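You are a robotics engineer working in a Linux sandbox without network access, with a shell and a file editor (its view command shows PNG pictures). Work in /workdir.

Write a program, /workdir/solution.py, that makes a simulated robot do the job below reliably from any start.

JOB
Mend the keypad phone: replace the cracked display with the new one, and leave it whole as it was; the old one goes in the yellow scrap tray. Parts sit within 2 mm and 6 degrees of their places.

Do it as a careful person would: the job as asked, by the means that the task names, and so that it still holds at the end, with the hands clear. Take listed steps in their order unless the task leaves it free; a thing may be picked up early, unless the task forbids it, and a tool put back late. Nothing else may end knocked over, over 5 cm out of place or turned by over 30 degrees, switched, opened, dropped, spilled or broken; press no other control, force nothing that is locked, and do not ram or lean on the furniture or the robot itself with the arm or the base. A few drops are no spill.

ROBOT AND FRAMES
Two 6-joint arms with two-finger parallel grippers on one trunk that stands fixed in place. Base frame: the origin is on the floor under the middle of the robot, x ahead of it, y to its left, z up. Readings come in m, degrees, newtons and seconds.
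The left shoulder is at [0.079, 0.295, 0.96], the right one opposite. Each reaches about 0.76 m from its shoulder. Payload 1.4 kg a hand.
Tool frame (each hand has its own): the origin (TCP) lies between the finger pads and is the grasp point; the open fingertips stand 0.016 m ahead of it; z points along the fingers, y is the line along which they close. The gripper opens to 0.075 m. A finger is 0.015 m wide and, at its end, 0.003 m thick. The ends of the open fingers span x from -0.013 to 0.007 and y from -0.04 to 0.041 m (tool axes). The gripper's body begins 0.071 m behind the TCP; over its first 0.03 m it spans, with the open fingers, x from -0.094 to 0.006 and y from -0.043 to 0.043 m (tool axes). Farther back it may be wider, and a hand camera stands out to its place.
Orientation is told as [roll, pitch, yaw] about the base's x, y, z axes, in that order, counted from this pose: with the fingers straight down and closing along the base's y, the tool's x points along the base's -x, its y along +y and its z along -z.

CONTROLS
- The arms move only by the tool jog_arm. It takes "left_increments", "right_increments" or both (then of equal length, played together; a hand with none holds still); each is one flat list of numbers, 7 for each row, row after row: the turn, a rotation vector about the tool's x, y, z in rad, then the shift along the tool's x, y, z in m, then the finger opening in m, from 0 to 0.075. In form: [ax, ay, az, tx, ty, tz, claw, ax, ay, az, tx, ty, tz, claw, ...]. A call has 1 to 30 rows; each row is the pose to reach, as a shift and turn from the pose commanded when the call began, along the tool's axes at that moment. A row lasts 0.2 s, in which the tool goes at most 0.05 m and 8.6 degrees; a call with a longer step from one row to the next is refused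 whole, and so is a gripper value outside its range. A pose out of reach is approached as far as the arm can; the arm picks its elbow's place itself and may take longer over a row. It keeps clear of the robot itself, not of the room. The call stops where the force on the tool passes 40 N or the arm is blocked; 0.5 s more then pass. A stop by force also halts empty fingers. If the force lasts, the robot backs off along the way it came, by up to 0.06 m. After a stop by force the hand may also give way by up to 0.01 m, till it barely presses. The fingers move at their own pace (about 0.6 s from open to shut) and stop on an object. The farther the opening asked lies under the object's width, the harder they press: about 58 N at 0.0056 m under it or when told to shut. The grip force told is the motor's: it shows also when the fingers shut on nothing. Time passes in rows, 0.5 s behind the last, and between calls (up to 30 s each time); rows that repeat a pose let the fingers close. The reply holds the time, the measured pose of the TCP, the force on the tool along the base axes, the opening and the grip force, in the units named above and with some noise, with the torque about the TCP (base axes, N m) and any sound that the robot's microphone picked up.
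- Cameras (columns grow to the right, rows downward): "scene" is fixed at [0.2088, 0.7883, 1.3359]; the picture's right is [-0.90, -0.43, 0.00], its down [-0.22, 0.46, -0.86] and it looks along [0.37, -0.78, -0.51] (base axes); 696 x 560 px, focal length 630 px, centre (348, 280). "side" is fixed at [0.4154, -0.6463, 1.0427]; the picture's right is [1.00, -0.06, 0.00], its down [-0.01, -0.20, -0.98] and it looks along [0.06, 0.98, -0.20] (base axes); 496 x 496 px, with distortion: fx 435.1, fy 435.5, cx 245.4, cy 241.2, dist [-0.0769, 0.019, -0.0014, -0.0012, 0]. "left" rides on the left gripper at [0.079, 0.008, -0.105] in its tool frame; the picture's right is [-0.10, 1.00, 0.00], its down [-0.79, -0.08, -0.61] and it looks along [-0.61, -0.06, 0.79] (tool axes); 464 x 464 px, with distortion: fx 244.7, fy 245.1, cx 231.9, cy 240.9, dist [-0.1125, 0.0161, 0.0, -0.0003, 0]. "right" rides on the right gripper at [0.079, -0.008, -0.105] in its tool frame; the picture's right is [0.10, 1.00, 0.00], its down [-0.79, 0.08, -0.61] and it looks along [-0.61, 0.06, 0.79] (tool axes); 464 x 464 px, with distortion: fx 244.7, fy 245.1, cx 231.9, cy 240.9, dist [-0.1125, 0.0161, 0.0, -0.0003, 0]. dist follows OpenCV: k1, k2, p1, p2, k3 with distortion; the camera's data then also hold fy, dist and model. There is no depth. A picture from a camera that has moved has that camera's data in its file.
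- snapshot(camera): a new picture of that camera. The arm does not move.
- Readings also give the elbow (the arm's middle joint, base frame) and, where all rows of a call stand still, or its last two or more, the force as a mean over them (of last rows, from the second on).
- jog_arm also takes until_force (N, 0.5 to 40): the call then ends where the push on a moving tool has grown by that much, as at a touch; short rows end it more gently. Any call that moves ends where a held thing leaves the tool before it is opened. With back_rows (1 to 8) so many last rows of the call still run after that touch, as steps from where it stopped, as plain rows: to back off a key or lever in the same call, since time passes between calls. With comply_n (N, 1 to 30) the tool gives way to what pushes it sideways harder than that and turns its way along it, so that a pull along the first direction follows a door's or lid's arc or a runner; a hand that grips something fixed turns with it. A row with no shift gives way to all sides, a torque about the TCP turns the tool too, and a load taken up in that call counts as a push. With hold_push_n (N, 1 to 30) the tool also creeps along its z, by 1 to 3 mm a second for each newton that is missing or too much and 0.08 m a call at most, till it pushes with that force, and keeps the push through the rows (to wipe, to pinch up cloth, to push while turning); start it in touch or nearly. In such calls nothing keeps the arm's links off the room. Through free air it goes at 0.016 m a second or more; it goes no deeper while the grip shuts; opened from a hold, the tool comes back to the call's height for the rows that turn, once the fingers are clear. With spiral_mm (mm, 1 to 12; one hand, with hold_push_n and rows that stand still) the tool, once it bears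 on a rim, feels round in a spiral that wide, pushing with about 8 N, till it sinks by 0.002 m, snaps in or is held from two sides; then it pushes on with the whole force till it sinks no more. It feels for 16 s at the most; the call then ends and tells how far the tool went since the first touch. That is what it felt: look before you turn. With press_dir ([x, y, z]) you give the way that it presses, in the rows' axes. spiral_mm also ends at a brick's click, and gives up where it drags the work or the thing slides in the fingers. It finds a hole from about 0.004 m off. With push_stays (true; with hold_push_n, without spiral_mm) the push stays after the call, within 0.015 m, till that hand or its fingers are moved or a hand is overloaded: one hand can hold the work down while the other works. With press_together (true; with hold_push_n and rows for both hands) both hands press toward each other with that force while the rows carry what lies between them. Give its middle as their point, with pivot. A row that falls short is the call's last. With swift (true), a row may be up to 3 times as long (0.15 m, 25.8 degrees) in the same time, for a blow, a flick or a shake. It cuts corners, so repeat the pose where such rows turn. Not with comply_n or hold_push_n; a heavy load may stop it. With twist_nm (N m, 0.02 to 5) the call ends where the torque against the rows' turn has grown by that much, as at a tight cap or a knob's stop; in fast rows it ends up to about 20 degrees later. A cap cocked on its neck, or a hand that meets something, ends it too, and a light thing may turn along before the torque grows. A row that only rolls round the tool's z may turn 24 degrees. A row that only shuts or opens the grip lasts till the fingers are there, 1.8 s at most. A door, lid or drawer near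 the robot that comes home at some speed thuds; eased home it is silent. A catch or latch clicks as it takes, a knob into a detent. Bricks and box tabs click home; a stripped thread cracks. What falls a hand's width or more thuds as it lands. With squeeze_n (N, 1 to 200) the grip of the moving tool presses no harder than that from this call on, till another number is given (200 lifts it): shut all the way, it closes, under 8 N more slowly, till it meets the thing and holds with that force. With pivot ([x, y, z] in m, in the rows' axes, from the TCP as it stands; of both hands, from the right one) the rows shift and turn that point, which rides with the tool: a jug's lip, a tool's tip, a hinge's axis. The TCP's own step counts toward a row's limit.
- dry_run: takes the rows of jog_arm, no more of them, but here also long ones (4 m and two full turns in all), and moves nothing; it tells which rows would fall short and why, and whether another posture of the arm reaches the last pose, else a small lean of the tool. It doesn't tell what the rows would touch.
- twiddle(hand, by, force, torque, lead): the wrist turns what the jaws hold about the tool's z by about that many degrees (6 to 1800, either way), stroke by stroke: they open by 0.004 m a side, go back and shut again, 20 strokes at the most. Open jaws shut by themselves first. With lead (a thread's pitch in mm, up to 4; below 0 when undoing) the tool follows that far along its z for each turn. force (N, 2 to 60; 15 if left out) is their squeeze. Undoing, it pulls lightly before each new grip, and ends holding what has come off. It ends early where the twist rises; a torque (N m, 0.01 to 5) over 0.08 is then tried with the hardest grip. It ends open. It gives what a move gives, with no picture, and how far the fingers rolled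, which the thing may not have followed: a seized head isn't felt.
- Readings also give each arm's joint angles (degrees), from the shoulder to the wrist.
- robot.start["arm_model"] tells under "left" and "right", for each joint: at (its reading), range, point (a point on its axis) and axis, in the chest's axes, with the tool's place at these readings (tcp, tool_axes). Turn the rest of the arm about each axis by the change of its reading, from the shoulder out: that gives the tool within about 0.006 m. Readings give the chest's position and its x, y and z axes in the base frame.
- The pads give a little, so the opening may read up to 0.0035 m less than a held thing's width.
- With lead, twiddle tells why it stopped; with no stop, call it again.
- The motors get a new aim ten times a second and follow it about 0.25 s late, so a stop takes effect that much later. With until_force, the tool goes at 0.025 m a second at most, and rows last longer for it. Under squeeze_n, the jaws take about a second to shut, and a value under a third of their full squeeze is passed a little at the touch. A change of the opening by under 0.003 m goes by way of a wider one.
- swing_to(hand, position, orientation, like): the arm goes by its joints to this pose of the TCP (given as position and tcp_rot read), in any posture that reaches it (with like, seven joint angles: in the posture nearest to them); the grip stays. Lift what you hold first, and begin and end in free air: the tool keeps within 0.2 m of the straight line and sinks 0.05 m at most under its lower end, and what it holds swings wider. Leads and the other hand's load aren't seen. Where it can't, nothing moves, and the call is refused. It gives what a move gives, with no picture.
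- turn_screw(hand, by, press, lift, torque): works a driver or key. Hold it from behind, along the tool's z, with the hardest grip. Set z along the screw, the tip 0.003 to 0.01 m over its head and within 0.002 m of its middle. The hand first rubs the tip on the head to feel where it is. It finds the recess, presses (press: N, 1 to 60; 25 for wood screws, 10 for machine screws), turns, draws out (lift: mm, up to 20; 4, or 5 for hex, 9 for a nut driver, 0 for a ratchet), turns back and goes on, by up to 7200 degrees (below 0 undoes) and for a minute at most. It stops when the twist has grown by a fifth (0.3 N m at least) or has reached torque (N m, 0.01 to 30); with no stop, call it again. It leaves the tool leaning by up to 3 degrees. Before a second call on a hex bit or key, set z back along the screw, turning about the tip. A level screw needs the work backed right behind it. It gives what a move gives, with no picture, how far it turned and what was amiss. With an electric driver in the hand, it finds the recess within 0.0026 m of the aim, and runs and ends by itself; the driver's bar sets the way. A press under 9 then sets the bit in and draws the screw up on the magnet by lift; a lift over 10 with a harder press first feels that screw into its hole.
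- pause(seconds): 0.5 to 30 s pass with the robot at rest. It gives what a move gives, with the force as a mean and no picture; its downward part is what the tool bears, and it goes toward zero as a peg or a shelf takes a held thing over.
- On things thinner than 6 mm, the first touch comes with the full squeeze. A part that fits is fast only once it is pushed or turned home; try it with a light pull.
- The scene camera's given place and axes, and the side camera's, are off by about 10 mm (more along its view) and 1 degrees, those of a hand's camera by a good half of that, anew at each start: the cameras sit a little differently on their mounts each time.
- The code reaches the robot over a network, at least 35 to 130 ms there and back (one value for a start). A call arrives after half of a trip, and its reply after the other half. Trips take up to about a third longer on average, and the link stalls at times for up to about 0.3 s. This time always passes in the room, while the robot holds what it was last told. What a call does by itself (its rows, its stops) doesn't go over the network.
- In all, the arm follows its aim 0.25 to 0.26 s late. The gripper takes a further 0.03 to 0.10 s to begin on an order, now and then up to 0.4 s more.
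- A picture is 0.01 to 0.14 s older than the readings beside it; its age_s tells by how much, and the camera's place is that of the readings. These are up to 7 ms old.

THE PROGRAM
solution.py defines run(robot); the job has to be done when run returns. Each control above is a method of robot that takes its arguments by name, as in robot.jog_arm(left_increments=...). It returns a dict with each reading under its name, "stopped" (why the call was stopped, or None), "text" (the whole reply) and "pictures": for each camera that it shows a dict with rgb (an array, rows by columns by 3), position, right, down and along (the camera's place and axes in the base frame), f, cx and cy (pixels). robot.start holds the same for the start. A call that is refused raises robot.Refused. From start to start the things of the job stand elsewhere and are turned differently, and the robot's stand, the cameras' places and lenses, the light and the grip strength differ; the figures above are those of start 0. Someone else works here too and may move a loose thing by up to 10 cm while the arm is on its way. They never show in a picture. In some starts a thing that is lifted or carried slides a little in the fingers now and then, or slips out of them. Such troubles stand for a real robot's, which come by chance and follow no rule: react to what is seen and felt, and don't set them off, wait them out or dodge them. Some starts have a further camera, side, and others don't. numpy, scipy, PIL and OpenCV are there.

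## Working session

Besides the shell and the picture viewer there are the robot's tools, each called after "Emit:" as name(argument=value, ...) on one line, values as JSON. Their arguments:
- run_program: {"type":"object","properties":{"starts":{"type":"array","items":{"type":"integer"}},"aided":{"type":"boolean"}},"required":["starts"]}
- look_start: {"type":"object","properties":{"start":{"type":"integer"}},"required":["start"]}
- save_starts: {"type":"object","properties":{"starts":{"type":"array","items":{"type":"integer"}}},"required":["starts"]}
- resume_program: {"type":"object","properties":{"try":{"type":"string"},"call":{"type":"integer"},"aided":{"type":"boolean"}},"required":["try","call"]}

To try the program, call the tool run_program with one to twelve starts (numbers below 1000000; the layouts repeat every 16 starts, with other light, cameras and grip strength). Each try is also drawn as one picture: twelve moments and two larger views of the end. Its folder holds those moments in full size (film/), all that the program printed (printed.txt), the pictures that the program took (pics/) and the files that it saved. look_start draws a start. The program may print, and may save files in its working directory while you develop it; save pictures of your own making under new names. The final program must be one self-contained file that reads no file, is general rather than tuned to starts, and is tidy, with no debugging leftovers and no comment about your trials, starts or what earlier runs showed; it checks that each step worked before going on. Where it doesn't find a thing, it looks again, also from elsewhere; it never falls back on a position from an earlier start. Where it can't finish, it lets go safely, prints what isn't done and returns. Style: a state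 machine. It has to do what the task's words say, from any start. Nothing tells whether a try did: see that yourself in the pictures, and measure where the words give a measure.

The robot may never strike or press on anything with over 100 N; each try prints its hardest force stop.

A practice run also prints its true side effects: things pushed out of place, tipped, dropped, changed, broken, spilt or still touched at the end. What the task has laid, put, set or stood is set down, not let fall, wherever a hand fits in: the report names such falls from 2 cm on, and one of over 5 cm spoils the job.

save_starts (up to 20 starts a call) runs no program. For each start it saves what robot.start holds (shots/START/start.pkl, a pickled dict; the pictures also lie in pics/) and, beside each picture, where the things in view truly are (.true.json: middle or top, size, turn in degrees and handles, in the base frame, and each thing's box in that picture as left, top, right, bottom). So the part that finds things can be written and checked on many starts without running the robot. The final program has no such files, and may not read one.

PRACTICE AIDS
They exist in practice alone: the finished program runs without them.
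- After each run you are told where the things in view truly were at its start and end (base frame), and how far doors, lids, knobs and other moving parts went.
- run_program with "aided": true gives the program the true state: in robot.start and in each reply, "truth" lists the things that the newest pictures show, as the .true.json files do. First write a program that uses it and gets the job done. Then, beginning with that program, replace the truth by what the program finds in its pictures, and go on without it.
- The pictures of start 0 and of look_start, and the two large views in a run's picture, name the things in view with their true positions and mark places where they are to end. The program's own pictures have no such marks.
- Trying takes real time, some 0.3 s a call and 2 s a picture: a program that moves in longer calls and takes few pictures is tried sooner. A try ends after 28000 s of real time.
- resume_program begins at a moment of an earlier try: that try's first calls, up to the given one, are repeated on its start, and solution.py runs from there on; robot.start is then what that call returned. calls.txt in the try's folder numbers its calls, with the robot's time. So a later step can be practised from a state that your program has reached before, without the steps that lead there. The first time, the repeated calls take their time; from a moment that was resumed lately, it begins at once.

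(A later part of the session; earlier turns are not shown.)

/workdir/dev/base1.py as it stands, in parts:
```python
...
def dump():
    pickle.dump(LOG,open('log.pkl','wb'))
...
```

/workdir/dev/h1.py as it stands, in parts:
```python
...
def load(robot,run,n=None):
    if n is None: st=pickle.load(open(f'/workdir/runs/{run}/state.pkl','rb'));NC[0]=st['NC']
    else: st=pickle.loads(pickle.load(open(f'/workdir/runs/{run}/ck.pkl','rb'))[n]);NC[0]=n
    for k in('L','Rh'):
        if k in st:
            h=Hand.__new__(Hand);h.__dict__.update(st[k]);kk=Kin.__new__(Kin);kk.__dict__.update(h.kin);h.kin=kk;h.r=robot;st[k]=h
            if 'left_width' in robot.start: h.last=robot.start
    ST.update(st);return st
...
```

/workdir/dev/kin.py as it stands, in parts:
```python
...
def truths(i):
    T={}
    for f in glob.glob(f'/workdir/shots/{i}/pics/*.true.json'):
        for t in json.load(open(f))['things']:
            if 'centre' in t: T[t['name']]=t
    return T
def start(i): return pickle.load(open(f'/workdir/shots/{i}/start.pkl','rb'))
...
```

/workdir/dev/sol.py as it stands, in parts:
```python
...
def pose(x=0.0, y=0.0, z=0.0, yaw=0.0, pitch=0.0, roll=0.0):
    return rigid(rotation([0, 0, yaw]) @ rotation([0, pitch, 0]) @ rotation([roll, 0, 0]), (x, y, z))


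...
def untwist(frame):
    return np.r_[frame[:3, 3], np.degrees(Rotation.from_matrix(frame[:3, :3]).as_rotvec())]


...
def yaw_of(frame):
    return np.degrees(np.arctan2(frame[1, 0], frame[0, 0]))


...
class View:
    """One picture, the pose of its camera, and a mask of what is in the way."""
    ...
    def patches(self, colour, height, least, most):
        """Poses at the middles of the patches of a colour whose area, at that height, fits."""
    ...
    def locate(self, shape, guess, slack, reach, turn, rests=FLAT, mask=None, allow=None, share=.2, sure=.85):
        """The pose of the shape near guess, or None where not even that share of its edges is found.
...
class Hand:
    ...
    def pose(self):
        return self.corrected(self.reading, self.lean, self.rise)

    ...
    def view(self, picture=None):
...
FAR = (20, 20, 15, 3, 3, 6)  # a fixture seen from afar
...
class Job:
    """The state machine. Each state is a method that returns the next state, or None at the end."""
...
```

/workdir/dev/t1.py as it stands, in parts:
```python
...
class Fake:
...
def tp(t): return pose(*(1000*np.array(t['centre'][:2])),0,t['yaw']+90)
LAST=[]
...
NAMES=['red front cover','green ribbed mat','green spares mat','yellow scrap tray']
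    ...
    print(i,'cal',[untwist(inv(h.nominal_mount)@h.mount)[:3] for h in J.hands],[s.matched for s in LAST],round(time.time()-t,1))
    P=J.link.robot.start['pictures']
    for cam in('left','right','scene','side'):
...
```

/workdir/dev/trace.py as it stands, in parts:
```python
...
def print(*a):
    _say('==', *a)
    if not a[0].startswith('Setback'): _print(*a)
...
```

```bash
cd /workdir && sed -n 204,345p runs/038_start128/say.txt | grep -v "swing\|VICE reach 8 OK\|MAT reach 8 OK" | sed -e 's/grip \[.*rise/rise/' -e 's/  */ /g' -e 's/\[ /[/g' | cut -c1-140
```

```text
== plan cracked display
 hold 0 [0.0, 2.0] left [0. 0. 3.5 0. -16. 0. ] stop ('scrap tray', array([-123.3, 7.9, 0. , 0. , 0. , -60.9]))
== approach cracked display
110 l approach.travel t 165.9 [564.6 200. 69.8 0.1 -15.8 -3.1] err [-2. -0.4 -1.2] lag [-0.4 0.5 2.4] F [-4.5, 1.3, -1.5] w 41.7 el 59
 111 VICE reach 35 OK 150/156 x1 d [-1.7 -0. -5.1 -0.1 1.3 -0.1] 0.1
 111 OLD_DISPLAY reach 25 OK 116/118 x1 d [-0.5 0. 0.6 0.3 -0.3 0.2] 0.0
 hand in part [-2.1 -0.6 40.2 0.2 -17. 0.4] rise 0.6 lean [-1. -0.1 0. ]
== grasp cracked display
112 l grasp.creep t 170.0 [568.6 199.7 53.1 0. -16.6 -3.5] err [1.9 -0.5 2.5] lag [-0. -0.3 5.9] F [-2.1, 0.1, 0.1] w 41.7 el 59
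 113 OLD_DISPLAY reach 6 OK 118/118 x1 d [-0.6 0.1 0.8 -0.1 -0.3 -0. ] 0.0
 hand in part [1.3 -1.6 17.6 0.1 -16.7 -0. ] rise 0.7 lean [-1. -0.2 0. ]
114 l grasp.creep t 172.6 [565.2 201.2 38.4 0.2 -15.8 -3.5] err [-1.5 -0.3 -1.7] lag [0.5 -0.6 5. ] F [-5.5, 1.1, 1.1] w 41.7 el 60
 115 OLD_DISPLAY reach 6 OK 117/118 x1 d [-0.5 0. 0.6 -0.1 -0.3 -0. ] 0.0
 hand in part [-1.9 -0.1 3.1 0.2 -15.7 -0.1] rise 0.5 lean [-1. -0.1 0. ]
 !! 116 jog_arm ['heard: pop'] None
116 l grasp.grip t 174.2 [565.9 200.7 38.5 0.2 -15.7 -3.5] lag [1.2 -1.1 5.4] F [-4.1, -0.2, 1.2] w 32.7 el 60
 117 OLD_DISPLAY reach 6 OK 74/74 x1 d [-1. -0.1 1.2 -0. -0.2 0.2] 0.0
 hand in part [-1.2 -0.1 3.3 0.2 -15.9 -0.1] rise 0.7 lean [-1. -0.3 0. ]
== lift cracked display
118 l lift.move t 177.3 [563.2 201. 57.8 0.3 -15.3 -3.6] err [-2.3 -0.1 -4.5] lag [-3.9 0.4 -11.2] F [2.5, 0.1, -1.4] w 32.7 el 57
== carry cracked display
119 l carry.travel t 180.4 [463.8 -33.6 48.5 0.1 -15.8 -53.7] err [-0.8 -1.6 0.5] lag [1.4 0.7 4.3] F [-6.8, 6.3, 0.7] w 32.7 el 53
 120 OLD_DISPLAY reach 15 OK 70/76 x1 d [-0.3 -0.2 0.8 0.1 -1.3 0.2] 0.0
 held [-0.9 0. 2.6 0.1 -14.6 -0.3]
 120 TRAY reach 35 OK 55/55 x4 d [2.5 -15.6 -0.9 -0.6 -0.1 -2.2] 0.1
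== set_down cracked display
121 l set_down.creep t 184.6 [469.6 -42.1 23.7 0.3 -14.7 -55.7] err [-1.3 0.2 9.2] lag [1.1 -0.2 13. ] F [2.6, -0.5, 2.1] w 32.7 el 47
 122 OLD_DISPLAY reach 15 OK 76/76 x1 d [-0.2 -0. 0.1 -0. 0.6 0.1] 0.0
 held [-0.7 0. 2.4 0.1 -15.1 -0.4]
 122 TRAY reach 8 OK 50/50 x1 d [0.4 -0.5 0.7 -0.2 -0.2 -0.3] 0.0
123 l set_down.creep t 188.1 [472.6 -43.5 21.1 0.4 -15.7 -56.2] err [1.4 1.4 18.6] lag [3.9 -2. 25.5] F [1.4, -1.0, 7.4] w 32.7 el 49
124 l touch_down.press t 189.5 [473.1 -43.6 20.8 0.5 -15.8 -56.2] lag [12.8 -10.3 21. ] F [-1.1, 0.5, 3.8] w 32.7 el 49
125 l relax.press t 191.7 [473.5 -44.5 23.6 0.5 -15.9 -56.2] lag [-0.8 0.1 0.6] F [-4.1, 3.4, -0.2] w 32.7 el 49
126 l back_off.grip t 192.8 [473.9 -44.2 23.7 0.5 -15.9 -56.2] lag [-0.4 0.4 0.7] F [-3.2, 3.6, 0.0] w 39.1 el 49
128 l back_off.grip t 194.7 [473.8 -44.2 23.8 0.6 -15.9 -56.2] lag [-0.1 0. 0.1] F [-1.0, -0.1, -0.4] w 52.8 el 49
129 l back_off.move t 196.3 [471.1 -42.5 44.6 0.4 -15.5 -56.2] err [-3. -0.9 -3.4] lag [-3.3 3.5 -10.3] F [-4.7, 4.2, -0.6] w 52.8 el 47
== inspect cracked display
 130 TRAY reach 35 OK 58/58 x1 d [1.2 1.1 1.2 0. -0.1 0.4] 0.0
 130 OLD_DISPLAY reach 20 FAIL 70/118 uneven x7 d [-15.8 -4.1 -11.7 -1.9 -0.2 -12. ] 0.2
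 130 OLD_DISPLAY reach 40 OK 96/118 x7 d [-35.6 -3.2 3.3 -0. -1.1 -11.9] 0.3
 hand in part [30.7 8.4 18.9 0.3 -13.5 11.1] rise 0.6 lean [-0.6 0.5 0. ]
== plan cracked display
131 l withdraw.move t 198.3 [469.2 -39.6 57.4 0.2 -14.6 -56.1] err [-3. -0.5 -5.6] lag [-3.2 3.1 -12.5] F [-2.7, 2.2, -1.3] w 52.8 el 45
132 l withdraw.travel t 203.4 [268.9 370. 199.6 0.3 0.3 -0.1] err [-1.1 -0. -0.4] lag [-0.7 -2.2 -4.1] F [-0.8, 0.1, -1.1] w 52.8 el 113
 hold 0 [0.0, 2.0] right [0. 0. 1.7 0. 0. 0. ] stop None
== approach cracked display
134 r approach.travel t 208.4 [449.6 -17.8 55.6 0.6 -1.8 -67.2] err [-0.3 -2.4 -0.4] lag [-0.8 -0.5 3.2] F [-5.6, -4.7, 0.0] w 42.0 el 67
 135 TRAY reach 35 OK 48/56 x4 d [-4.2 10.5 -1.4 1. 0.1 2.4] 0.1
 135 OLD_DISPLAY reach 25 OK 95/118 x9 d [-1.6 1.4 1.2 -0.2 0.4 0.2] 0.3
 hand in part [6.8 -0.1 31. 0.2 -1.3 -2.5] rise 0.7 lean [-0.9 0.4 -0. ]
== grasp cracked display
136 r grasp.creep t 212.0 [445.7 -14.2 37.8 0.1 -1.7 -65.1] err [1.8 -1.9 -1.1] lag [-0.7 -2.3 3.7] F [-4.1, -2.6, 0.6] w 42.0 el 69
 137 TRAY reach 8 OK 44/49 x1 d [0.3 -0.2 0.6 0.3 -0.1 -0.1] 0.0
 137 OLD_DISPLAY reach 6 OK 95/118 x2 d [-0.8 -0.3 -1.2 -0.1 0.2 0.1] 0.1
 hand in part [1.9 -2.2 13.2 -0.2 -0.7 -0.5] rise -0.0 lean [-1.1 0.6 -0. ]
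138 r grasp.creep t 214.2 [445.8 -13. 26.9 -0. -1.6 -64.9] err [0.9 -1.2 -0.3] lag [-0.8 -1.3 4.2] F [-3.4, -2.2, 0.5] w 42.0 el 69
 139 TRAY reach 8 OK 45/46 x3 d [0.3 1.7 0.3 -0. 0.1 -0.3] 0.1
 139 OLD_DISPLAY reach 6 OK 98/118 x2 d [3. -1.1 -1. -0. 0.2 0.2] 0.1
 hand in part [0.1 -1.9 3.3 -0.2 -0.6 -0.2] rise -0.5 lean [-1.2 0.5 -0. ]
140 r grasp.nudge t 215.3 [446.1 -12.1 25.1 0.1 -1.6 -64.8] lag [-0.5 -0.4 4. ] F [-0.5, 0.4, 0.9] w 42.0 el 69
141 r grasp.grip t 217.6 [446.7 -11.7 23. 0.4 -1.2 -64.8] lag [0.1 -0.1 1.9] F [-5.0, -1.7, 0.1] w 20.8 el 70
142 r back_off.grip t 219.1 [446.9 -11.3 23.3 0.5 -1.2 -64.7] lag [0.3 0.3 2.2] F [-0.5, -0.8, -0.3] w 41.9 el 70
144 r back_off.grip t 221.1 [446.8 -11.3 23.3 0.5 -1.2 -64.7] lag [-0.1 0. 0. ] F [-0.5, -0.5, 0.2] w 56.2 el 70
145 r back_off.move t 222.6 [444.7 -13. 45.4 0.1 -1.3 -64.7] err [0.3 -2.3 -2.6] lag [-3.9 -2.1 -8.9] F [2.2, 0.5, -2.9] w 56.2 el 68
== plan cracked display
 hold 0 [1.1, 2.0] right [0. 0. 1.7 0. 0. 0. ] stop None
== approach cracked display
147 r approach.travel t 225.3 [447.6 -13.8 54. 0.1 -0.9 -64.8] err [1.4 -0.1 -2. ] lag [-1.4 -1.6 -8.5] F [5.3, 4.0, -1.7] w 47.0 el 67
 148 TRAY reach 35 FAIL 40/49 x22 d [-1.7 -4.5 1.4 -1.5 -0.5 -4. ] 0.6
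 148 TRAY reach 120 FAIL 40/50 x10 d [0.3 -2.8 0.7 -0.6 -0.2 -1.4] 0.6
 148 OLD_DISPLAY reach 25 OK 95/118 x9 d [1.9 0.9 2.3 -0. -0.3 -0.3] 0.3
 hand in part [-0. -1.3 28.5 -0.1 0.4 0.2] rise -0.5 lean [-1.2 0.5 -0. ]
== grasp cracked display
149 r grasp.creep t 229.5 [447.8 -13.1 39.9 0.3 -1. -64.7] err [-0.7 -0.4 0.9] lag [1.2 1.6 7.1] F [-1.2, -0.2, 1.3] w 42.1 el 68
 150 TRAY reach 8 OK 45/50 x1 d [-0.6 0.5 -0.4 -0.1 -0. 0.1] 0.0
 150 OLD_DISPLAY reach 6 OK 96/118 x2 d [-1.5 -0.4 -1.4 0. -0.1 0.2] 0.1
 hand in part [1.5 -0. 16.2 0.2 0.4 -0. ] rise 0.0 lean [-1.1 0.5 -0. ]
151 r grasp.creep t 232.0 [446.1 -12.7 26.7 0.3 -1.2 -64.7] err [-0.1 -0.9 -0.5] lag [1.1 0.9 5.7] F [-1.2, -0.3, 1.2] w 42.1 el 70
 152 TRAY reach 8 OK 44/47 x1 d [0.4 -0.2 0.2 -0.1 -0. -0.1] 0.0
 152 OLD_DISPLAY reach 6 OK 96/118 x2 d [-0.4 -0.5 -0.9 0.1 0.3 0.1] 0.1
 hand in part [-0.1 -1.2 3.4 0. -0.2 -0. ] rise -0.2 lean [-1. 0.5 -0. ]
153 r grasp.nudge t 233.1 [446. -12.5 25.4 0.2 -1.3 -64.7] lag [1.1 1. 5.7] F [-1.6, -1.2, 1.3] w 42.1 el 70
154 r grasp.grip t 235.4 [446. -13.2 22.4 0.1 -1.3 -64.8] lag [1. 0.3 2.7] F [0.9, -0.7, 0.5] w 20.9 el 70
155 r back_off.grip t 236.6 [445.8 -13.3 22.3 0. -1.2 -64.8] lag [0.8 0.2 2.6] F [-0.8, -1.0, -0.1] w 42.2 el 70
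157 r back_off.grip t 238.5 [445.9 -13.1 22.5 0.1 -1.2 -64.8] lag [0.1 0.2 0.2] F [-0.3, -0.2, 0.3] w 56.1 el 69
158 r back_off.move t 240.3 [443.9 -13.9 44.1 -0.7 -1.4 -64.7] err [-0.2 -2.2 -3.9] lag [-3.9 -1.5 -10. ] F [1.0, -0.1, -1.8] w 56.1 el 67
== plan cracked display
 hold 1 [2.2, 2.0] right [0. 0. 2.4 0. -8. 90. ] stop None
== ALT
== approach cracked display
160 r approach.travel t 246.2 [446. -12.4 53.2 -1. -8.1 25.9] err [-0.7 0.1 -2.8] lag [-0.4 -3.3 -6.2] F [7.0, 3.9, -0.2] w 43.6 el 59
 161 TRAY reach 35 OK 53/53 x4 d [-0.1 4.8 3.9 0.3 -0.5 0.8] 0.1
 161 OLD_DISPLAY reach 25 OK 98/118 x10 d [6.7 -2.7 -0.8 -8.4 0.3 -0.7] 0.3
 hand in part [-3.6 -1.5 28.1 -0.6 -15.6 90.3] rise -3.1 lean [-1. 1. -0.]
== plan cracked display
 hold 1 [2.2, 2.0] right [0. 0. 3.3 0. -16. 90. ] stop None
== ALT
== approach cracked display
163 r approach.travel t 248.7 [444.7 -17.3 50.6 -0.7 -7.7 26. ] err [-1.6 0.3 -5.4] lag [-3.4 -0.5 -8.7] F [2.4, 2.8, -0.6] w 43.6 el 62
 164 TRAY reach 35 OK 52/52 x1 d [0.5 -3.6 -0. 0. 0.1 -0.3] 0.0
 164 OLD_DISPLAY reach 25 OK 103/118 x1 d [0.1 -1.1 0.9 -1. 0.1 -0.2] 0.0
 hand in part [-2.7 -4.5 27. -0.3 -16.8 90.9] rise -3.2 lean [-1.1 1. -0. ]
== grasp cracked display
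165 r grasp.creep t 251.2 [447.9 -18.8 39.7 -0.7 -7.2 25.1] err [-0.1 0.5 1.1] lag [-0.3 0.4 4.5] F [-5.7, -4.0, 0.9] w 43.6 el 61
 166 TRAY reach 8 OK 49/49 x1 d [-0.2 0.6 -1.6 0.2 0.7 0.3] 0.0
 166 OLD_DISPLAY reach 6 OK 103/118 x1 d [-0.5 0.3 -1.6 0.4 -0. -0. ] 0.0
 hand in part [-0.1 -0.2 18.1 -0.4 -16.5 89.7] rise -3.5 lean [-1.6 0.4 -0. ]
167 r grasp.creep t 253.7 [445.9 -20.4 26.4 -0.6 -7.4 25.4] err [-1.2 -0.2 -0.2] lag [0.9 0.6 6.1] F [-1.3, -1.2, 0.9] w 43.6 el 62
 168 TRAY reach 8 OK 41/43 x1 d [-0.5 0.6 -0. 0.1 -0.1 0.1] 0.0
 168 OLD_DISPLAY reach 6 OK 100/118 x2 d [-0. 0. -0.7 0.9 0.1 -0.2] 0.1
 hand in part [1. -0.5 5.6 -0.3 -15. 90.1] rise -3.4 lean [-1.6 0.5 -0. ]
169 r grasp.nudge t 254.8 [446.2 -20.3 24.8 -0.7 -7.3 25.4] lag [1.3 0.8 5.8] F [-0.7, -0.1, 1.3] w 43.6 el 62
170 r grasp.grip t 256.8 [446. -19.6 23.2 -0.7 -7.3 25.5] lag [1.1 1.5 4.2] F [-2.5, -2.5, -0.1] w 22.6 el 62
171 r back_off.grip t 258.0 [446. -19.7 23. -0.7 -7.3 25.5] lag [1.1 1.4 4. ] F [-2.9, -1.5, -0.4] w 43.5 el 62
173 r back_off.grip t 259.9 [445. -20.3 21.5 -0.7 -7.2 25.5] lag [-0.9 -0.6 -1.5] F [2.2, 1.9, -0.5] w 57.5 el 62
174 r back_off.move t 261.7 [443.9 -20.8 43.5 -0.8 -6.7 25.6] err [-2.3 -0.2 -4.5] lag [-3.5 -2.3 -10.9] F [0.4, -0.5, -1.3] w 57.5 el 60
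== plan cracked display
 hold 0 [2.2, 3.1] right [0. 0. 2.9 0. 10. 0. ] stop ('scrap tray', array([-135.8, -47.1, 0. , 0. , 0. , 78.2]))
== approach cracked display
176 r approach.travel t 284.3 [446.1 -20.1 52.2 -7.9 9.2 -66.3] err [0.4 0.1 -3.8] lag [-2.1 -0.6 -7.4] F [4.7, 1.8, -1.1] w 41.5 el 53
 177 TRAY reach 35 OK 61/64 x1 d [-0.2 -5. -2.7 -0.8 -0.5 -1.2] 0.0
 177 OLD_DISPLAY reach 25 OK 88/111 x10 d [-3.9 4.2 6.7 2.1 -1.9 -0.1] 0.3
 hand in part [3.9 -7.7 28.8 -2.4 12.7 0.8] rise 0.9 lean [-0.7 0.5 -0. ]
== grasp cracked display
178 r grasp.creep t 287.4 [450.5 -13.9 42.2 -5.6 7.6 -66.8] err [-0.1 0.9 0.3] lag [-0.7 -0.3 -3. ] F [3.3, 2.5, -0.5] w 41.5 el 57
 179 TRAY reach 8 OK 59/64 x1 d [0.9 1.3 -1.1 0.4 -0.7 0.8] 0.0
 179 OLD_DISPLAY reach 6 OK 97/118 x2 d [-3.7 0.3 1.8 2.2 0.2 0.1] 0.1
 hand in part [2.4 0.7 16.1 -3. 10. -1.5] rise 3.5 lean [-0.7 1.3 -0. ]
180 r grasp.creep t 290.0 [447. -14.4 29.7 -3.7 7.7 -65.8] err [1.3 -1.3 -3.4] lag [-2.1 -2.5 -6.7] F [4.7, 2.8, -1.5] w 41.5 el 65
```

Emit:
save_starts(starts=[1000,1001,1002,1003,1004,1005,1006,1007,1008,1009,1010,1011,1012,1013,1014,1015,1016,1017,1018,1019])

```text
shots/1000: start.pkl, pics/000_scene.true.json, pics/000_right.true.json, pics/000_left.true.json, pics/000_side.true.json
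shots/1001: start.pkl, pics/000_scene.true.json, pics/000_right.true.json, pics/000_left.true.json, pics/000_side.true.json
shots/1002: start.pkl, pics/000_scene.true.json, pics/000_right.true.json, pics/000_left.true.json, pics/000_side.true.json
shots/1003: start.pkl, pics/000_scene.true.json, pics/000_right.true.json, pics/000_left.true.json, pics/000_side.true.json
shots/1004: start.pkl, pics/000_scene.true.json, pics/000_right.true.json, pics/000_left.true.json, pics/000_side.true.json
shots/1005: start.pkl, pics/000_scene.true.json, pics/000_right.true.json, pics/000_left.true.json, pics/000_side.true.json
shots/1006: start.pkl, pics/000_scene.true.json, pics/000_right.true.json, pics/000_left.true.json, pics/000_side.true.json
shots/1007: start.pkl, pics/000_scene.true.json, pics/000_right.true.json, pics/000_left.true.json, pics/000_side.true.json
shots/1008: start.pkl, pics/000_scene.true.json, pics/000_right.true.json, pics/000_left.true.json, pics/000_side.true.json
shots/1009: start.pkl, pics/000_scene.true.json, pics/000_right.true.json, pics/000_left.true.json, pics/000_side.true.json
shots/1010: start.pkl, pics/000_scene.true.json, pics/000_right.true.json, pics/000_left.true.json, pics/000_side.true.json
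shots/1011: start.pkl, pics/000_scene.true.json, pics/000_right.true.json, pics/000_left.true.json, pics/000_side.true.json
shots/1012: start.pkl, pics/000_scene.true.json, pics/000_right.true.json, pics/000_left.true.json, pics/000_side.true.json
shots/1013: start.pkl, pics/000_scene.true.json, pics/000_right.true.json, pics/000_left.true.json, pics/000_side.true.json
shots/1014: start.pkl, pics/000_scene.true.json, pics/000_right.true.json, pics/000_left.true.json, pics/000_side.true.json
shots/1015: start.pkl, pics/000_scene.true.json, pics/000_right.true.json, pics/000_left.true.json, pics/000_side.true.json
shots/1016: start.pkl, pics/000_scene.true.json, pics/000_right.true.json, pics/000_left.true.json, pics/000_side.true.json
shots/1017: start.pkl, pics/000_scene.true.json, pics/000_right.true.json, pics/000_left.true.json, pics/000_side.true.json
shots/1018: start.pkl, pics/000_scene.true.json, pics/000_right.true.json, pics/000_left.true.json, pics/000_side.true.json
shots/1019: start.pkl, pics/000_scene.true.json, pics/000_right.true.json, pics/000_left.true.json, pics/000_side.true.json
```

```bash
cd /workdir && ls shots | tr '\n' ' '; grep -n "def start" -A14 dev/kin.py; grep -n "def truths" -A14 dev/kin.py; cat dev/trace.py | head -70; df -h . | tail -1
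```

```text
0 1 10 1000 1001 1002 1003 1004 1005 1006 1007 1008 1009 1010 1011 1012 1013 1014 1015 1016 1017 1018 1019 11 12 13 14 15 2 3 4 5 6 7 8 9 39:def start(i): return pickle.load(open(f'/workdir/shots/{i}/start.pkl','rb'))
40-if __name__=='__main__':
41-    for i in range(16):
42-        st=start(i);T=truths(i);out=f'{i:2d}'
43-        for side in('left','right'):
44-            K=Kin(st,side);out+=' | '+side
45-            for n,yw in(('cracked display',1),('new display',1),('yellow scrap tray',0),('green ribbed mat',1)):
46-                c=np.array(T[n]['centre']);best=None
47-                yaw=T[n]['yaw']+90 if yw else np.degrees(np.arctan2(c[1]-K.pt[0][1],c[0]-K.pt[0][0]))
48-                for tilt in range(0,80,5):
49-                    R=Rot.from_euler('xyz',[0,-tilt,yaw],degrees=True).as_matrix()@R0
50-                    p=np.array([c[0],c[1],0.78 if n[0]=='c' else 0.755])-R[:,2]*0.016
51-                    q,e=K.ik(p,R)
52-                    if e<1e-4 and q[2]>25: best=(tilt,int(q[2]));break
53-                out+=f' {n[:4]}:{best}'
33:def truths(i):
34-    T={}
35-    for f in glob.glob(f'/workdir/shots/{i}/pics/*.true.json'):
36-        for t in json.load(open(f))['things']:
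37-            if 'centre' in t: T[t['name']]=t
38-    return T
39-def start(i): return pickle.load(open(f'/workdir/shots/{i}/start.pkl','rb'))
40-if __name__=='__main__':
41-    for i in range(16):
42-        st=start(i);T=truths(i);out=f'{i:2d}'
43-        for side in('left','right'):
44-            K=Kin(st,side);out+=' | '+side
45-            for n,yw in(('cracked display',1),('new display',1),('yellow scrap tray',0),('green ribbed mat',1)):
46-                c=np.array(T[n]['centre']);best=None
47-                yaw=T[n]['yaw']+90 if yw else np.degrees(np.arctan2(c[1]-K.pt[0][1],c[0]-K.pt[0][0]))


# ======== dev tracing
import sys as _sys, pickle as _pickle, time as _time
np.set_printoptions(precision=1, suppress=True, linewidth=220)
_LOG, _N, _J = [], [0], []
def _say(*a):
    with open('say.txt', 'a') as f: _print(*a, file=f)
_print = print
def print(*a):
    _say('==', *a)
    if not a[0].startswith('Setback'): _print(*a)
def _wrap(name):
    f = getattr(Job, name)
    def g(self):
        _say('==', name, self.part.name if self.steps else ''); return f(self)
    setattr(Job, name, g)
for _n in 'survey plan approach grasp lift carry set_down seat push_home inspect advance recover search finish'.split(): _wrap(_n)
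def _who():
    f, o = _sys._getframe(2), []
    while f and f.f_code.co_name != 'run':
        if not f.f_code.co_name.startswith(('_', '<')) and f.f_code.co_name not in ('send', 'follow'): o.append(f.f_code.co_name)
        f = f.f_back
    return '.'.join(o[::-1][-2:])
def _six(T): return np.r_[T[:3, 3], Rotation.from_matrix(T[:3, :3]).as_euler('xyz', degrees=True)].round(1)
_call = Link.call
def _c(self, name, **k):
    _N[0] += 1
    try: r = _call(self, name, **k)
    except Exception as e:
        _say(_N[0], 'REFUSED', name, e); raise
    self.last = r
    h = [l for l in r['text'].splitlines() if 'heard' in l or 'out of reach' in l]
    if h or r.get('stopped'): _say('   !!', _N[0], name, h, r.get('stopped'))
    if name == 'swing_to': _say(_N[0], 'swing', np.array(k['position']) * 1000, np.array(k['orientation']), '->', np.array(r[k['hand'] + '_position']) * 1000, r[k['hand'] + '_tcp_rot'], r['time_s'])
    if r.get('truth'): _LOG.append(dict(kind='truth', n=_N[0], truth=r['truth']))
    return r
Link.call = _c
_send, _follow = Hand.send, Hand.follow
def _f(self, path, fine=False):
    self._goal = path[-1]; self._q0 = self.joints
    _follow(self, path, fine)
def _s(self, aims, **k):
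    g = self.__dict__.pop('_goal', None); w = _who()
    try: _send(self, aims, **k)
    finally:
        r = self.link.last
        if self.side + '_wrist_force' in r:
            _say(_N[0], self.side[0], w, 't', r['time_s'], _six(self.pose), '' if g is None else 'err ' + str(_six(inv(levelled(g)) @ self.pose)[:3] - _six(inv(levelled(g)) @ g)[:3]), 'lag', (self.reading - self.aim)[:3, 3], 'F', r[self.side + '_wrist_force'], 'w', round(self.width, 1), 'el', round(self.angles[3]))
            if g is not None: _LOG.append(dict(kind='move', n=_N[0], who=w, side=self.side, q0=self._q0, q=self.joints, qg=self.solve(g, self.joints), qa=self.arm.inverse(self.aim, self.joints), rows=len(aims)))
Hand.send, Hand.follow = _s, _f
_locate, _fit = View.locate, View.fit
_FITS = []
def _ft(self, *a):
    r = _fit(self, *a); _FITS.append(r); return r
def _l(self, shape, guess, slack, reach=0, turn=0, heights=FLAT, mask=None, allow=None, **k):
    k.update(mask=mask, allow=allow)
    _FITS.clear(); t = _time.time(); r = _locate(self, shape, guess, slack, reach, turn, heights, **k)
    b = next((s for s in _FITS if s.pose is r), None) or max(_FITS, key=lambda s: 3 * s.matched - s.shown)
    name = next((n for n, v in globals().items() if v is shape), 'fingers')
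    _say('     ', _N[0], name, 'reach', reach, 'OK' if r is not None else 'FAIL', f'{b.matched}/{b.shown}' + ('' if b.even else ' uneven') + f' x{len(_FITS)}', 'd', _six(inv(guess) @ b.pose), round(_time.time() - t, 1))
    _LOG.append(dict(kind='fit', n=_N[0], name=name, cam=self.pose.copy(), guess=guess, pose=b.pose, ok=r is not None, slack=slack, mask=np.packbits((self.mask if k.get('mask') is None else k['mask']) > 0), matched=b.matched, shown=b.shown))
    return r
View.locate, View.fit = _l, _ft
_se = Job.seat_error
def _e(self):
    r = _se(self); _say('      seat error', r); return r
Job.seat_error = _e
_sp = Job.see_part
def _p(self, *a, **k):
/dev/vda        252G  4.7G   77G   6% /
```

Emit:
save_starts(starts=[1020,1021,1022,1023,1024,1025,1026,1027,1028,1029,1030,1031,1032,1033,1034,1035,1036,1037,1038,1039])

```text
shots/1020: start.pkl, pics/000_scene.true.json, pics/000_right.true.json, pics/000_left.true.json, pics/000_side.true.json
shots/1021: start.pkl, pics/000_scene.true.json, pics/000_right.true.json, pics/000_left.true.json, pics/000_side.true.json
shots/1022: start.pkl, pics/000_scene.true.json, pics/000_right.true.json, pics/000_left.true.json, pics/000_side.true.json
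shots/1023: start.pkl, pics/000_scene.true.json, pics/000_right.true.json, pics/000_left.true.json, pics/000_side.true.json
shots/1024: start.pkl, pics/000_scene.true.json, pics/000_right.true.json, pics/000_left.true.json, pics/000_side.true.json
shots/1025: start.pkl, pics/000_scene.true.json, pics/000_right.true.json, pics/000_left.true.json, pics/000_side.true.json
shots/1026: start.pkl, pics/000_scene.true.json, pics/000_right.true.json, pics/000_left.true.json, pics/000_side.true.json
shots/1027: start.pkl, pics/000_scene.true.json, pics/000_right.true.json, pics/000_left.true.json, pics/000_side.true.json
shots/1028: start.pkl, pics/000_scene.true.json, pics/000_right.true.json, pics/000_left.true.json, pics/000_side.true.json
shots/1029: start.pkl, pics/000_scene.true.json, pics/000_right.true.json, pics/000_left.true.json, pics/000_side.true.json
shots/1030: start.pkl, pics/000_scene.true.json, pics/000_right.true.json, pics/000_left.true.json, pics/000_side.true.json
shots/1031: start.pkl, pics/000_scene.true.json, pics/000_right.true.json, pics/000_left.true.json, pics/000_side.true.json
shots/1032: start.pkl, pics/000_scene.true.json, pics/000_right.true.json, pics/000_left.true.json, pics/000_side.true.json
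shots/1033: start.pkl, pics/000_scene.true.json, pics/000_right.true.json, pics/000_left.true.json, pics/000_side.true.json
shots/1034: start.pkl, pics/000_scene.true.json, pics/000_right.true.json, pics/000_left.true.json, pics/000_side.true.json
shots/1035: start.pkl, pics/000_scene.true.json, pics/000_right.true.json, pics/000_left.true.json, pics/000_side.true.json
shots/1036: start.pkl, pics/000_scene.true.json, pics/000_right.true.json, pics/000_left.true.json, pics/000_side.true.json
shots/1037: start.pkl, pics/000_scene.true.json, pics/000_right.true.json, pics/000_left.true.json, pics/000_side.true.json
shots/1038: start.pkl, pics/000_scene.true.json, pics/000_right.true.json, pics/000_left.true.json, pics/000_side.true.json
shots/1039: start.pkl, pics/000_scene.true.json, pics/000_right.true.json, pics/000_left.true.json, pics/000_side.true.json
```

Emit:
save_starts(starts=[1040,1041,1042,1043,1044,1045,1046,1047,1048,1049,1050,1051,1052,1053,1054,1055,1056,1057,1058,1059])

```text
shots/1040: start.pkl, pics/000_scene.true.json, pics/000_right.true.json, pics/000_left.true.json, pics/000_side.true.json
shots/1041: start.pkl, pics/000_scene.true.json, pics/000_right.true.json, pics/000_left.true.json, pics/000_side.true.json
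shots/1042: start.pkl, pics/000_scene.true.json, pics/000_right.true.json, pics/000_left.true.json, pics/000_side.true.json
shots/1043: start.pkl, pics/000_scene.true.json, pics/000_right.true.json, pics/000_left.true.json, pics/000_side.true.json
shots/1044: start.pkl, pics/000_scene.true.json, pics/000_right.true.json, pics/000_left.true.json, pics/000_side.true.json
shots/1045: start.pkl, pics/000_scene.true.json, pics/000_right.true.json, pics/000_left.true.json, pics/000_side.true.json
shots/1046: start.pkl, pics/000_scene.true.json, pics/000_right.true.json, pics/000_left.true.json, pics/000_side.true.json
shots/1047: start.pkl, pics/000_scene.true.json, pics/000_right.true.json, pics/000_left.true.json, pics/000_side.true.json
shots/1048: start.pkl, pics/000_scene.true.json, pics/000_right.true.json, pics/000_left.true.json, pics/000_side.true.json
shots/1049: start.pkl, pics/000_scene.true.json, pics/000_right.true.json, pics/000_left.true.json, pics/000_side.true.json
shots/1050: start.pkl, pics/000_scene.true.json, pics/000_right.true.json, pics/000_left.true.json, pics/000_side.true.json
shots/1051: start.pkl, pics/000_scene.true.json, pics/000_right.true.json, pics/000_left.true.json, pics/000_side.true.json
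shots/1052: start.pkl, pics/000_scene.true.json, pics/000_right.true.json, pics/000_left.true.json, pics/000_side.true.json
shots/1053: start.pkl, pics/000_scene.true.json, pics/000_right.true.json, pics/000_left.true.json, pics/000_side.true.json
shots/1054: start.pkl, pics/000_scene.true.json, pics/000_right.true.json, pics/000_left.true.json, pics/000_side.true.json
shots/1055: start.pkl, pics/000_scene.true.json, pics/000_right.true.json, pics/000_left.true.json, pics/000_side.true.json
shots/1056: start.pkl, pics/000_scene.true.json, pics/000_right.true.json, pics/000_left.true.json, pics/000_side.true.json
shots/1057: start.pkl, pics/000_scene.true.json, pics/000_right.true.json, pics/000_left.true.json, pics/000_side.true.json
shots/1058: start.pkl, pics/000_scene.true.json, pics/000_right.true.json, pics/000_left.true.json, pics/000_side.true.json
shots/1059: start.pkl, pics/000_scene.true.json, pics/000_right.true.json, pics/000_left.true.json, pics/000_side.true.json
```

Emit:
save_starts(starts=[1060,1061,1062,1063,1064,1065,1066,1067,1068,1069,1070,1071,1072,1073,1074,1075,101,128,96,133])

```text
shots/1060: start.pkl, pics/000_scene.true.json, pics/000_right.true.json, pics/000_left.true.json, pics/000_side.true.json
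shots/1061: start.pkl, pics/000_scene.true.json, pics/000_right.true.json, pics/000_left.true.json, pics/000_side.true.json
shots/1062: start.pkl, pics/000_scene.true.json, pics/000_right.true.json, pics/000_left.true.json, pics/000_side.true.json
shots/1063: start.pkl, pics/000_scene.true.json, pics/000_right.true.json, pics/000_left.true.json, pics/000_side.true.json
shots/1064: start.pkl, pics/000_scene.true.json, pics/000_right.true.json, pics/000_left.true.json, pics/000_side.true.json
shots/1065: start.pkl, pics/000_scene.true.json, pics/000_right.true.json, pics/000_left.true.json, pics/000_side.true.json
shots/1066: start.pkl, pics/000_scene.true.json, pics/000_right.true.json, pics/000_left.true.json, pics/000_side.true.json
shots/1067: start.pkl, pics/000_scene.true.json, pics/000_right.true.json, pics/000_left.true.json, pics/000_side.true.json
shots/1068: start.pkl, pics/000_scene.true.json, pics/000_right.true.json, pics/000_left.true.json, pics/000_side.true.json
shots/1069: start.pkl, pics/000_scene.true.json, pics/000_right.true.json, pics/000_left.true.json, pics/000_side.true.json
shots/1070: start.pkl, pics/000_scene.true.json, pics/000_right.true.json, pics/000_left.true.json, pics/000_side.true.json
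shots/1071: start.pkl, pics/000_scene.true.json, pics/000_right.true.json, pics/000_left.true.json, pics/000_side.true.json
shots/1072: start.pkl, pics/000_scene.true.json, pics/000_right.true.json, pics/000_left.true.json, pics/000_side.true.json
shots/1073: start.pkl, pics/000_scene.true.json, pics/000_right.true.json, pics/000_left.true.json, pics/000_side.true.json
shots/1074: start.pkl, pics/000_scene.true.json, pics/000_right.true.json, pics/000_left.true.json, pics/000_side.true.json
shots/1075: start.pkl, pics/000_scene.true.json, pics/000_right.true.json, pics/000_left.true.json, pics/000_side.true.json
shots/101: start.pkl, pics/000_scene.true.json, pics/000_right.true.json, pics/000_left.true.json, pics/000_side.true.json
shots/128: start.pkl, pics/000_scene.true.json, pics/000_right.true.json, pics/000_left.true.json, pics/000_side.true.json
shots/96: start.pkl, pics/000_scene.true.json, pics/000_right.true.json, pics/000_left.true.json, pics/000_side.true.json
shots/133: start.pkl, pics/000_scene.true.json, pics/000_right.true.json, pics/000_left.true.json, pics/000_side.true.json
```

```bash
cd /workdir && cat > dev/sv.py <<'EOF'
"""offline: every candidate of the survey against the truth"""
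from t1 import *
import os,pickle
from multiprocessing import Pool
cv2.setNumThreads(1)
def one(i):
    J=Job(Fake(i));T=truths(i);P=J.link.robot.start['pictures'];out=[]
    cal=[untwist(inv(h.nominal_mount)@h.mount) for h in J.hands]
    for cam in('left','right','scene','side'):
        if cam not in P:continue
        v=J.hands[cam=='right'].view(P[cam]) if cam in('left','right') else View(P[cam],J.link.gains[cam])
        for k,(f,n) in enumerate(zip(J.fixtures,NAMES)):
            for r,g in enumerate(v.patches(*f.patch)):
                LAST.clear()
                seen=v.locate(f.shape,g,FAR,f.shape.radius/2,90,share=.1,sure=1)
                if seen is None: continue
                s=next(s for s in LAST if s.pose is seen)
                eye,ray=v.pose[:3,3],(seen-v.pose)[:3,3]
                p=pose(*(eye-ray*eye[2]/ray[2]),yaw_of(seen))
                e=untwist(inv(tp(T[n]))@p)
                out.append(dict(i=i,cam=cam,k=k,r=r,m=s.matched,s=s.shown,n=len(f.shape.edges),pose=p,e=e,tilt=np.degrees(np.arccos(seen[2,2])),z=seen[2,3]))
    return out,cal
if __name__=='__main__':
    ids=sorted(map(int,os.listdir('shots')))
    with Pool(2) as p: R=p.map(one,ids)
    pickle.dump(dict(zip(ids,R)),open('/tmp/sv.pkl','wb'))
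EOF
export OMP_NUM_THREADS=1 OPENBLAS_NUM_THREADS=1; time python3 dev/sv.py
```

```text
real	7m24.283s
user	14m21.656s
sys	0m6.599s
```

```bash
cd /workdir && cat > dev/sv2.py <<'EOF'
import pickle,numpy as np
np.set_printoptions(precision=2,suppress=True,linewidth=200)
D=pickle.load(open('/tmp/sv.pkl','rb'))
A=[c for o,_ in D.values() for c in o]
for c in A:
    per=[180,180,90,180][c['k']] if c['k']>1 else 360
    c['dy']=(c['e'][5]+per/2)%per-per/2; c['dp']=np.hypot(*c['e'][:2]); c['bad']=c['dp']>45 or abs(c['dy'])>9
for k,n in enumerate(('phone','ribbed','spares','tray')):
    print(n)
    for cam in('left','right','scene','side'):
        g=[c for c in A if c['k']==k and c['cam']==cam and not c['bad']];b=[c for c in A if c['k']==k and c['cam']==cam and c['bad']]
        if g:print('  ',cam,'good',len({c['i'] for c in g}),'share',np.percentile([c['m']/c['n'] for c in g],[0,5,25,50]),'ratio',np.percentile([c['m']/c['s'] for c in g],[0,5,50]),'dp',np.percentile([c['dp'] for c in g],[50,95,100]).round(),'dy',np.percentile([abs(c['dy']) for c in g],[50,100]).round(1))
        if b:print('  ',cam,'BAD',len(b),[(c['i'],round(c['m']/c['n'],2),round(c['m']/c['s'],2),int(c['dp']),int(c['dy'])) for c in sorted(b,key=lambda c:-c['m'])[:7]])
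C=np.array([c for _,c in D.values()]);print('cal',np.abs(C).max((0,1)), (np.abs(C).max(2)<1e-6).sum())
EOF
python3 dev/sv2.py
```

```text
phone
   left good 91 share [0.36 0.38 0.55 0.65] ratio [0.76 0.77 0.85] dp [17. 30. 42.] dy [1.5 4.5]
   left BAD 2 [(1012, 0.42, 0.84, 51, 4), (1028, 0.4, 0.8, 45, 4)]
   right good 51 share [0.31 0.33 0.39 0.44] ratio [0.72 0.73 0.8 ] dp [13. 30. 34.] dy [1.5 3.2]
   scene good 95 share [0.49 0.51 0.58 0.62] ratio [0.63 0.67 0.81] dp [17. 33. 42.] dy [0.4 1.5]
   scene BAD 1 [(1056, 0.58, 0.82, 52, 0)]
   side good 89 share [0.38 0.41 0.45 0.47] ratio [0.62 0.66 0.74] dp [14. 33. 44.] dy [0.7 5.3]
   side BAD 3 [(0, 0.51, 0.76, 50, 0), (133, 0.45, 0.73, 49, 0), (101, 0.43, 0.69, 54, 0)]
ribbed
   left good 94 share [0.3  0.45 0.67 0.8 ] ratio [0.8  0.84 0.89] dp [18. 28. 29.] dy [1.7 4.1]
   right good 73 share [0.23 0.27 0.38 0.45] ratio [0.63 0.69 0.78] dp [20. 41. 44.] dy [1.2 4.9]
   right BAD 11 [(133, 0.54, 0.72, 55, -2), (1061, 0.52, 0.8, 58, -2), (1045, 0.43, 0.75, 55, -3), (1057, 0.41, 0.86, 47, -4), (1029, 0.4, 0.7, 58, -3), (101, 0.37, 0.78, 57, -2), (1073, 0.32, 0.76, 45, -4)]
   scene good 62 share [0.31 0.34 0.67 0.76] ratio [0.6  0.68 0.83] dp [19. 37. 45.] dy [0.5 1.5]
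   scene BAD 2 [(10, 0.85, 0.85, 49, 0), (1056, 0.79, 0.79, 77, 0)]
   side good 50 share [0.4  0.46 0.58 0.66] ratio [0.6  0.62 0.76] dp [11. 31. 42.] dy [0.3 1.5]
   side BAD 2 [(1019, 0.71, 0.71, 59, 0), (101, 0.63, 0.63, 67, 0)]
spares
   left good 88 share [0.69 0.84 1.   1.  ] ratio [1. 1. 1.] dp [18. 30. 35.] dy [1.5 4.2]
   left BAD 12 [(4, 1.0, 1.0, 61, 3), (1012, 1.0, 1.0, 70, 3), (1028, 1.0, 1.0, 66, 3), (1060, 1.0, 1.0, 64, 3), (1044, 0.76, 1.0, 65, 3), (101, 0.49, 0.86, 372, -26), (128, 0.48, 0.86, 423, -30)]
   right good 96 share [0.83 0.89 1.   1.  ] ratio [1. 1. 1.] dp [ 9. 18. 20.] dy [1.4 4.7]
   right BAD 3 [(1042, 0.47, 0.87, 352, -4), (2, 0.41, 0.97, 353, -4), (1010, 0.39, 1.0, 355, -3)]
   scene good 90 share [0.83 0.93 1.   1.  ] ratio [0.83 0.93 1.  ] dp [16. 34. 43.] dy [0.4 2.1]
   scene BAD 1 [(3, 1.0, 1.0, 48, 0)]
   side good 81 share [0.84 0.88 0.91 0.94] ratio [0.84 0.88 0.94] dp [14. 31. 44.] dy [0.5 2. ]
   side BAD 1 [(101, 0.89, 0.89, 46, -1)]
tray
   left good 43 share [0.27 0.36 0.46 0.61] ratio [0.87 0.95 1.  ] dp [27. 41. 43.] dy [2.1 5.6]
   left BAD 32 [(1055, 0.76, 0.91, 50, -3), (1008, 0.42, 1.0, 30, 87), (6, 0.41, 0.94, 19, -88), (1054, 0.38, 1.0, 16, 89), (1066, 0.38, 0.87, 66, 89), (1067, 0.37, 0.86, 32, 86), (1014, 0.36, 0.86, 13, -89)]
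   right good 96 share [0.46 0.66 0.84 0.84] ratio [0.95 1.   1.  ] dp [14. 31. 34.] dy [1.4 4.4]
   scene good 87 share [0.7  0.77 0.83 0.84] ratio [0.84 0.92 1.  ] dp [16. 35. 42.] dy [0.5 1.5]
   scene BAD 1 [(1017, 0.83, 0.99, 51, 1)]
   side good 93 share [0.73 0.77 0.81 0.84] ratio [0.87 0.92 1.  ] dp [15. 33. 43.] dy [0.4 1.3]
cal [12.3   8.61 18.86  0.99  0.89  1.04] 0
```

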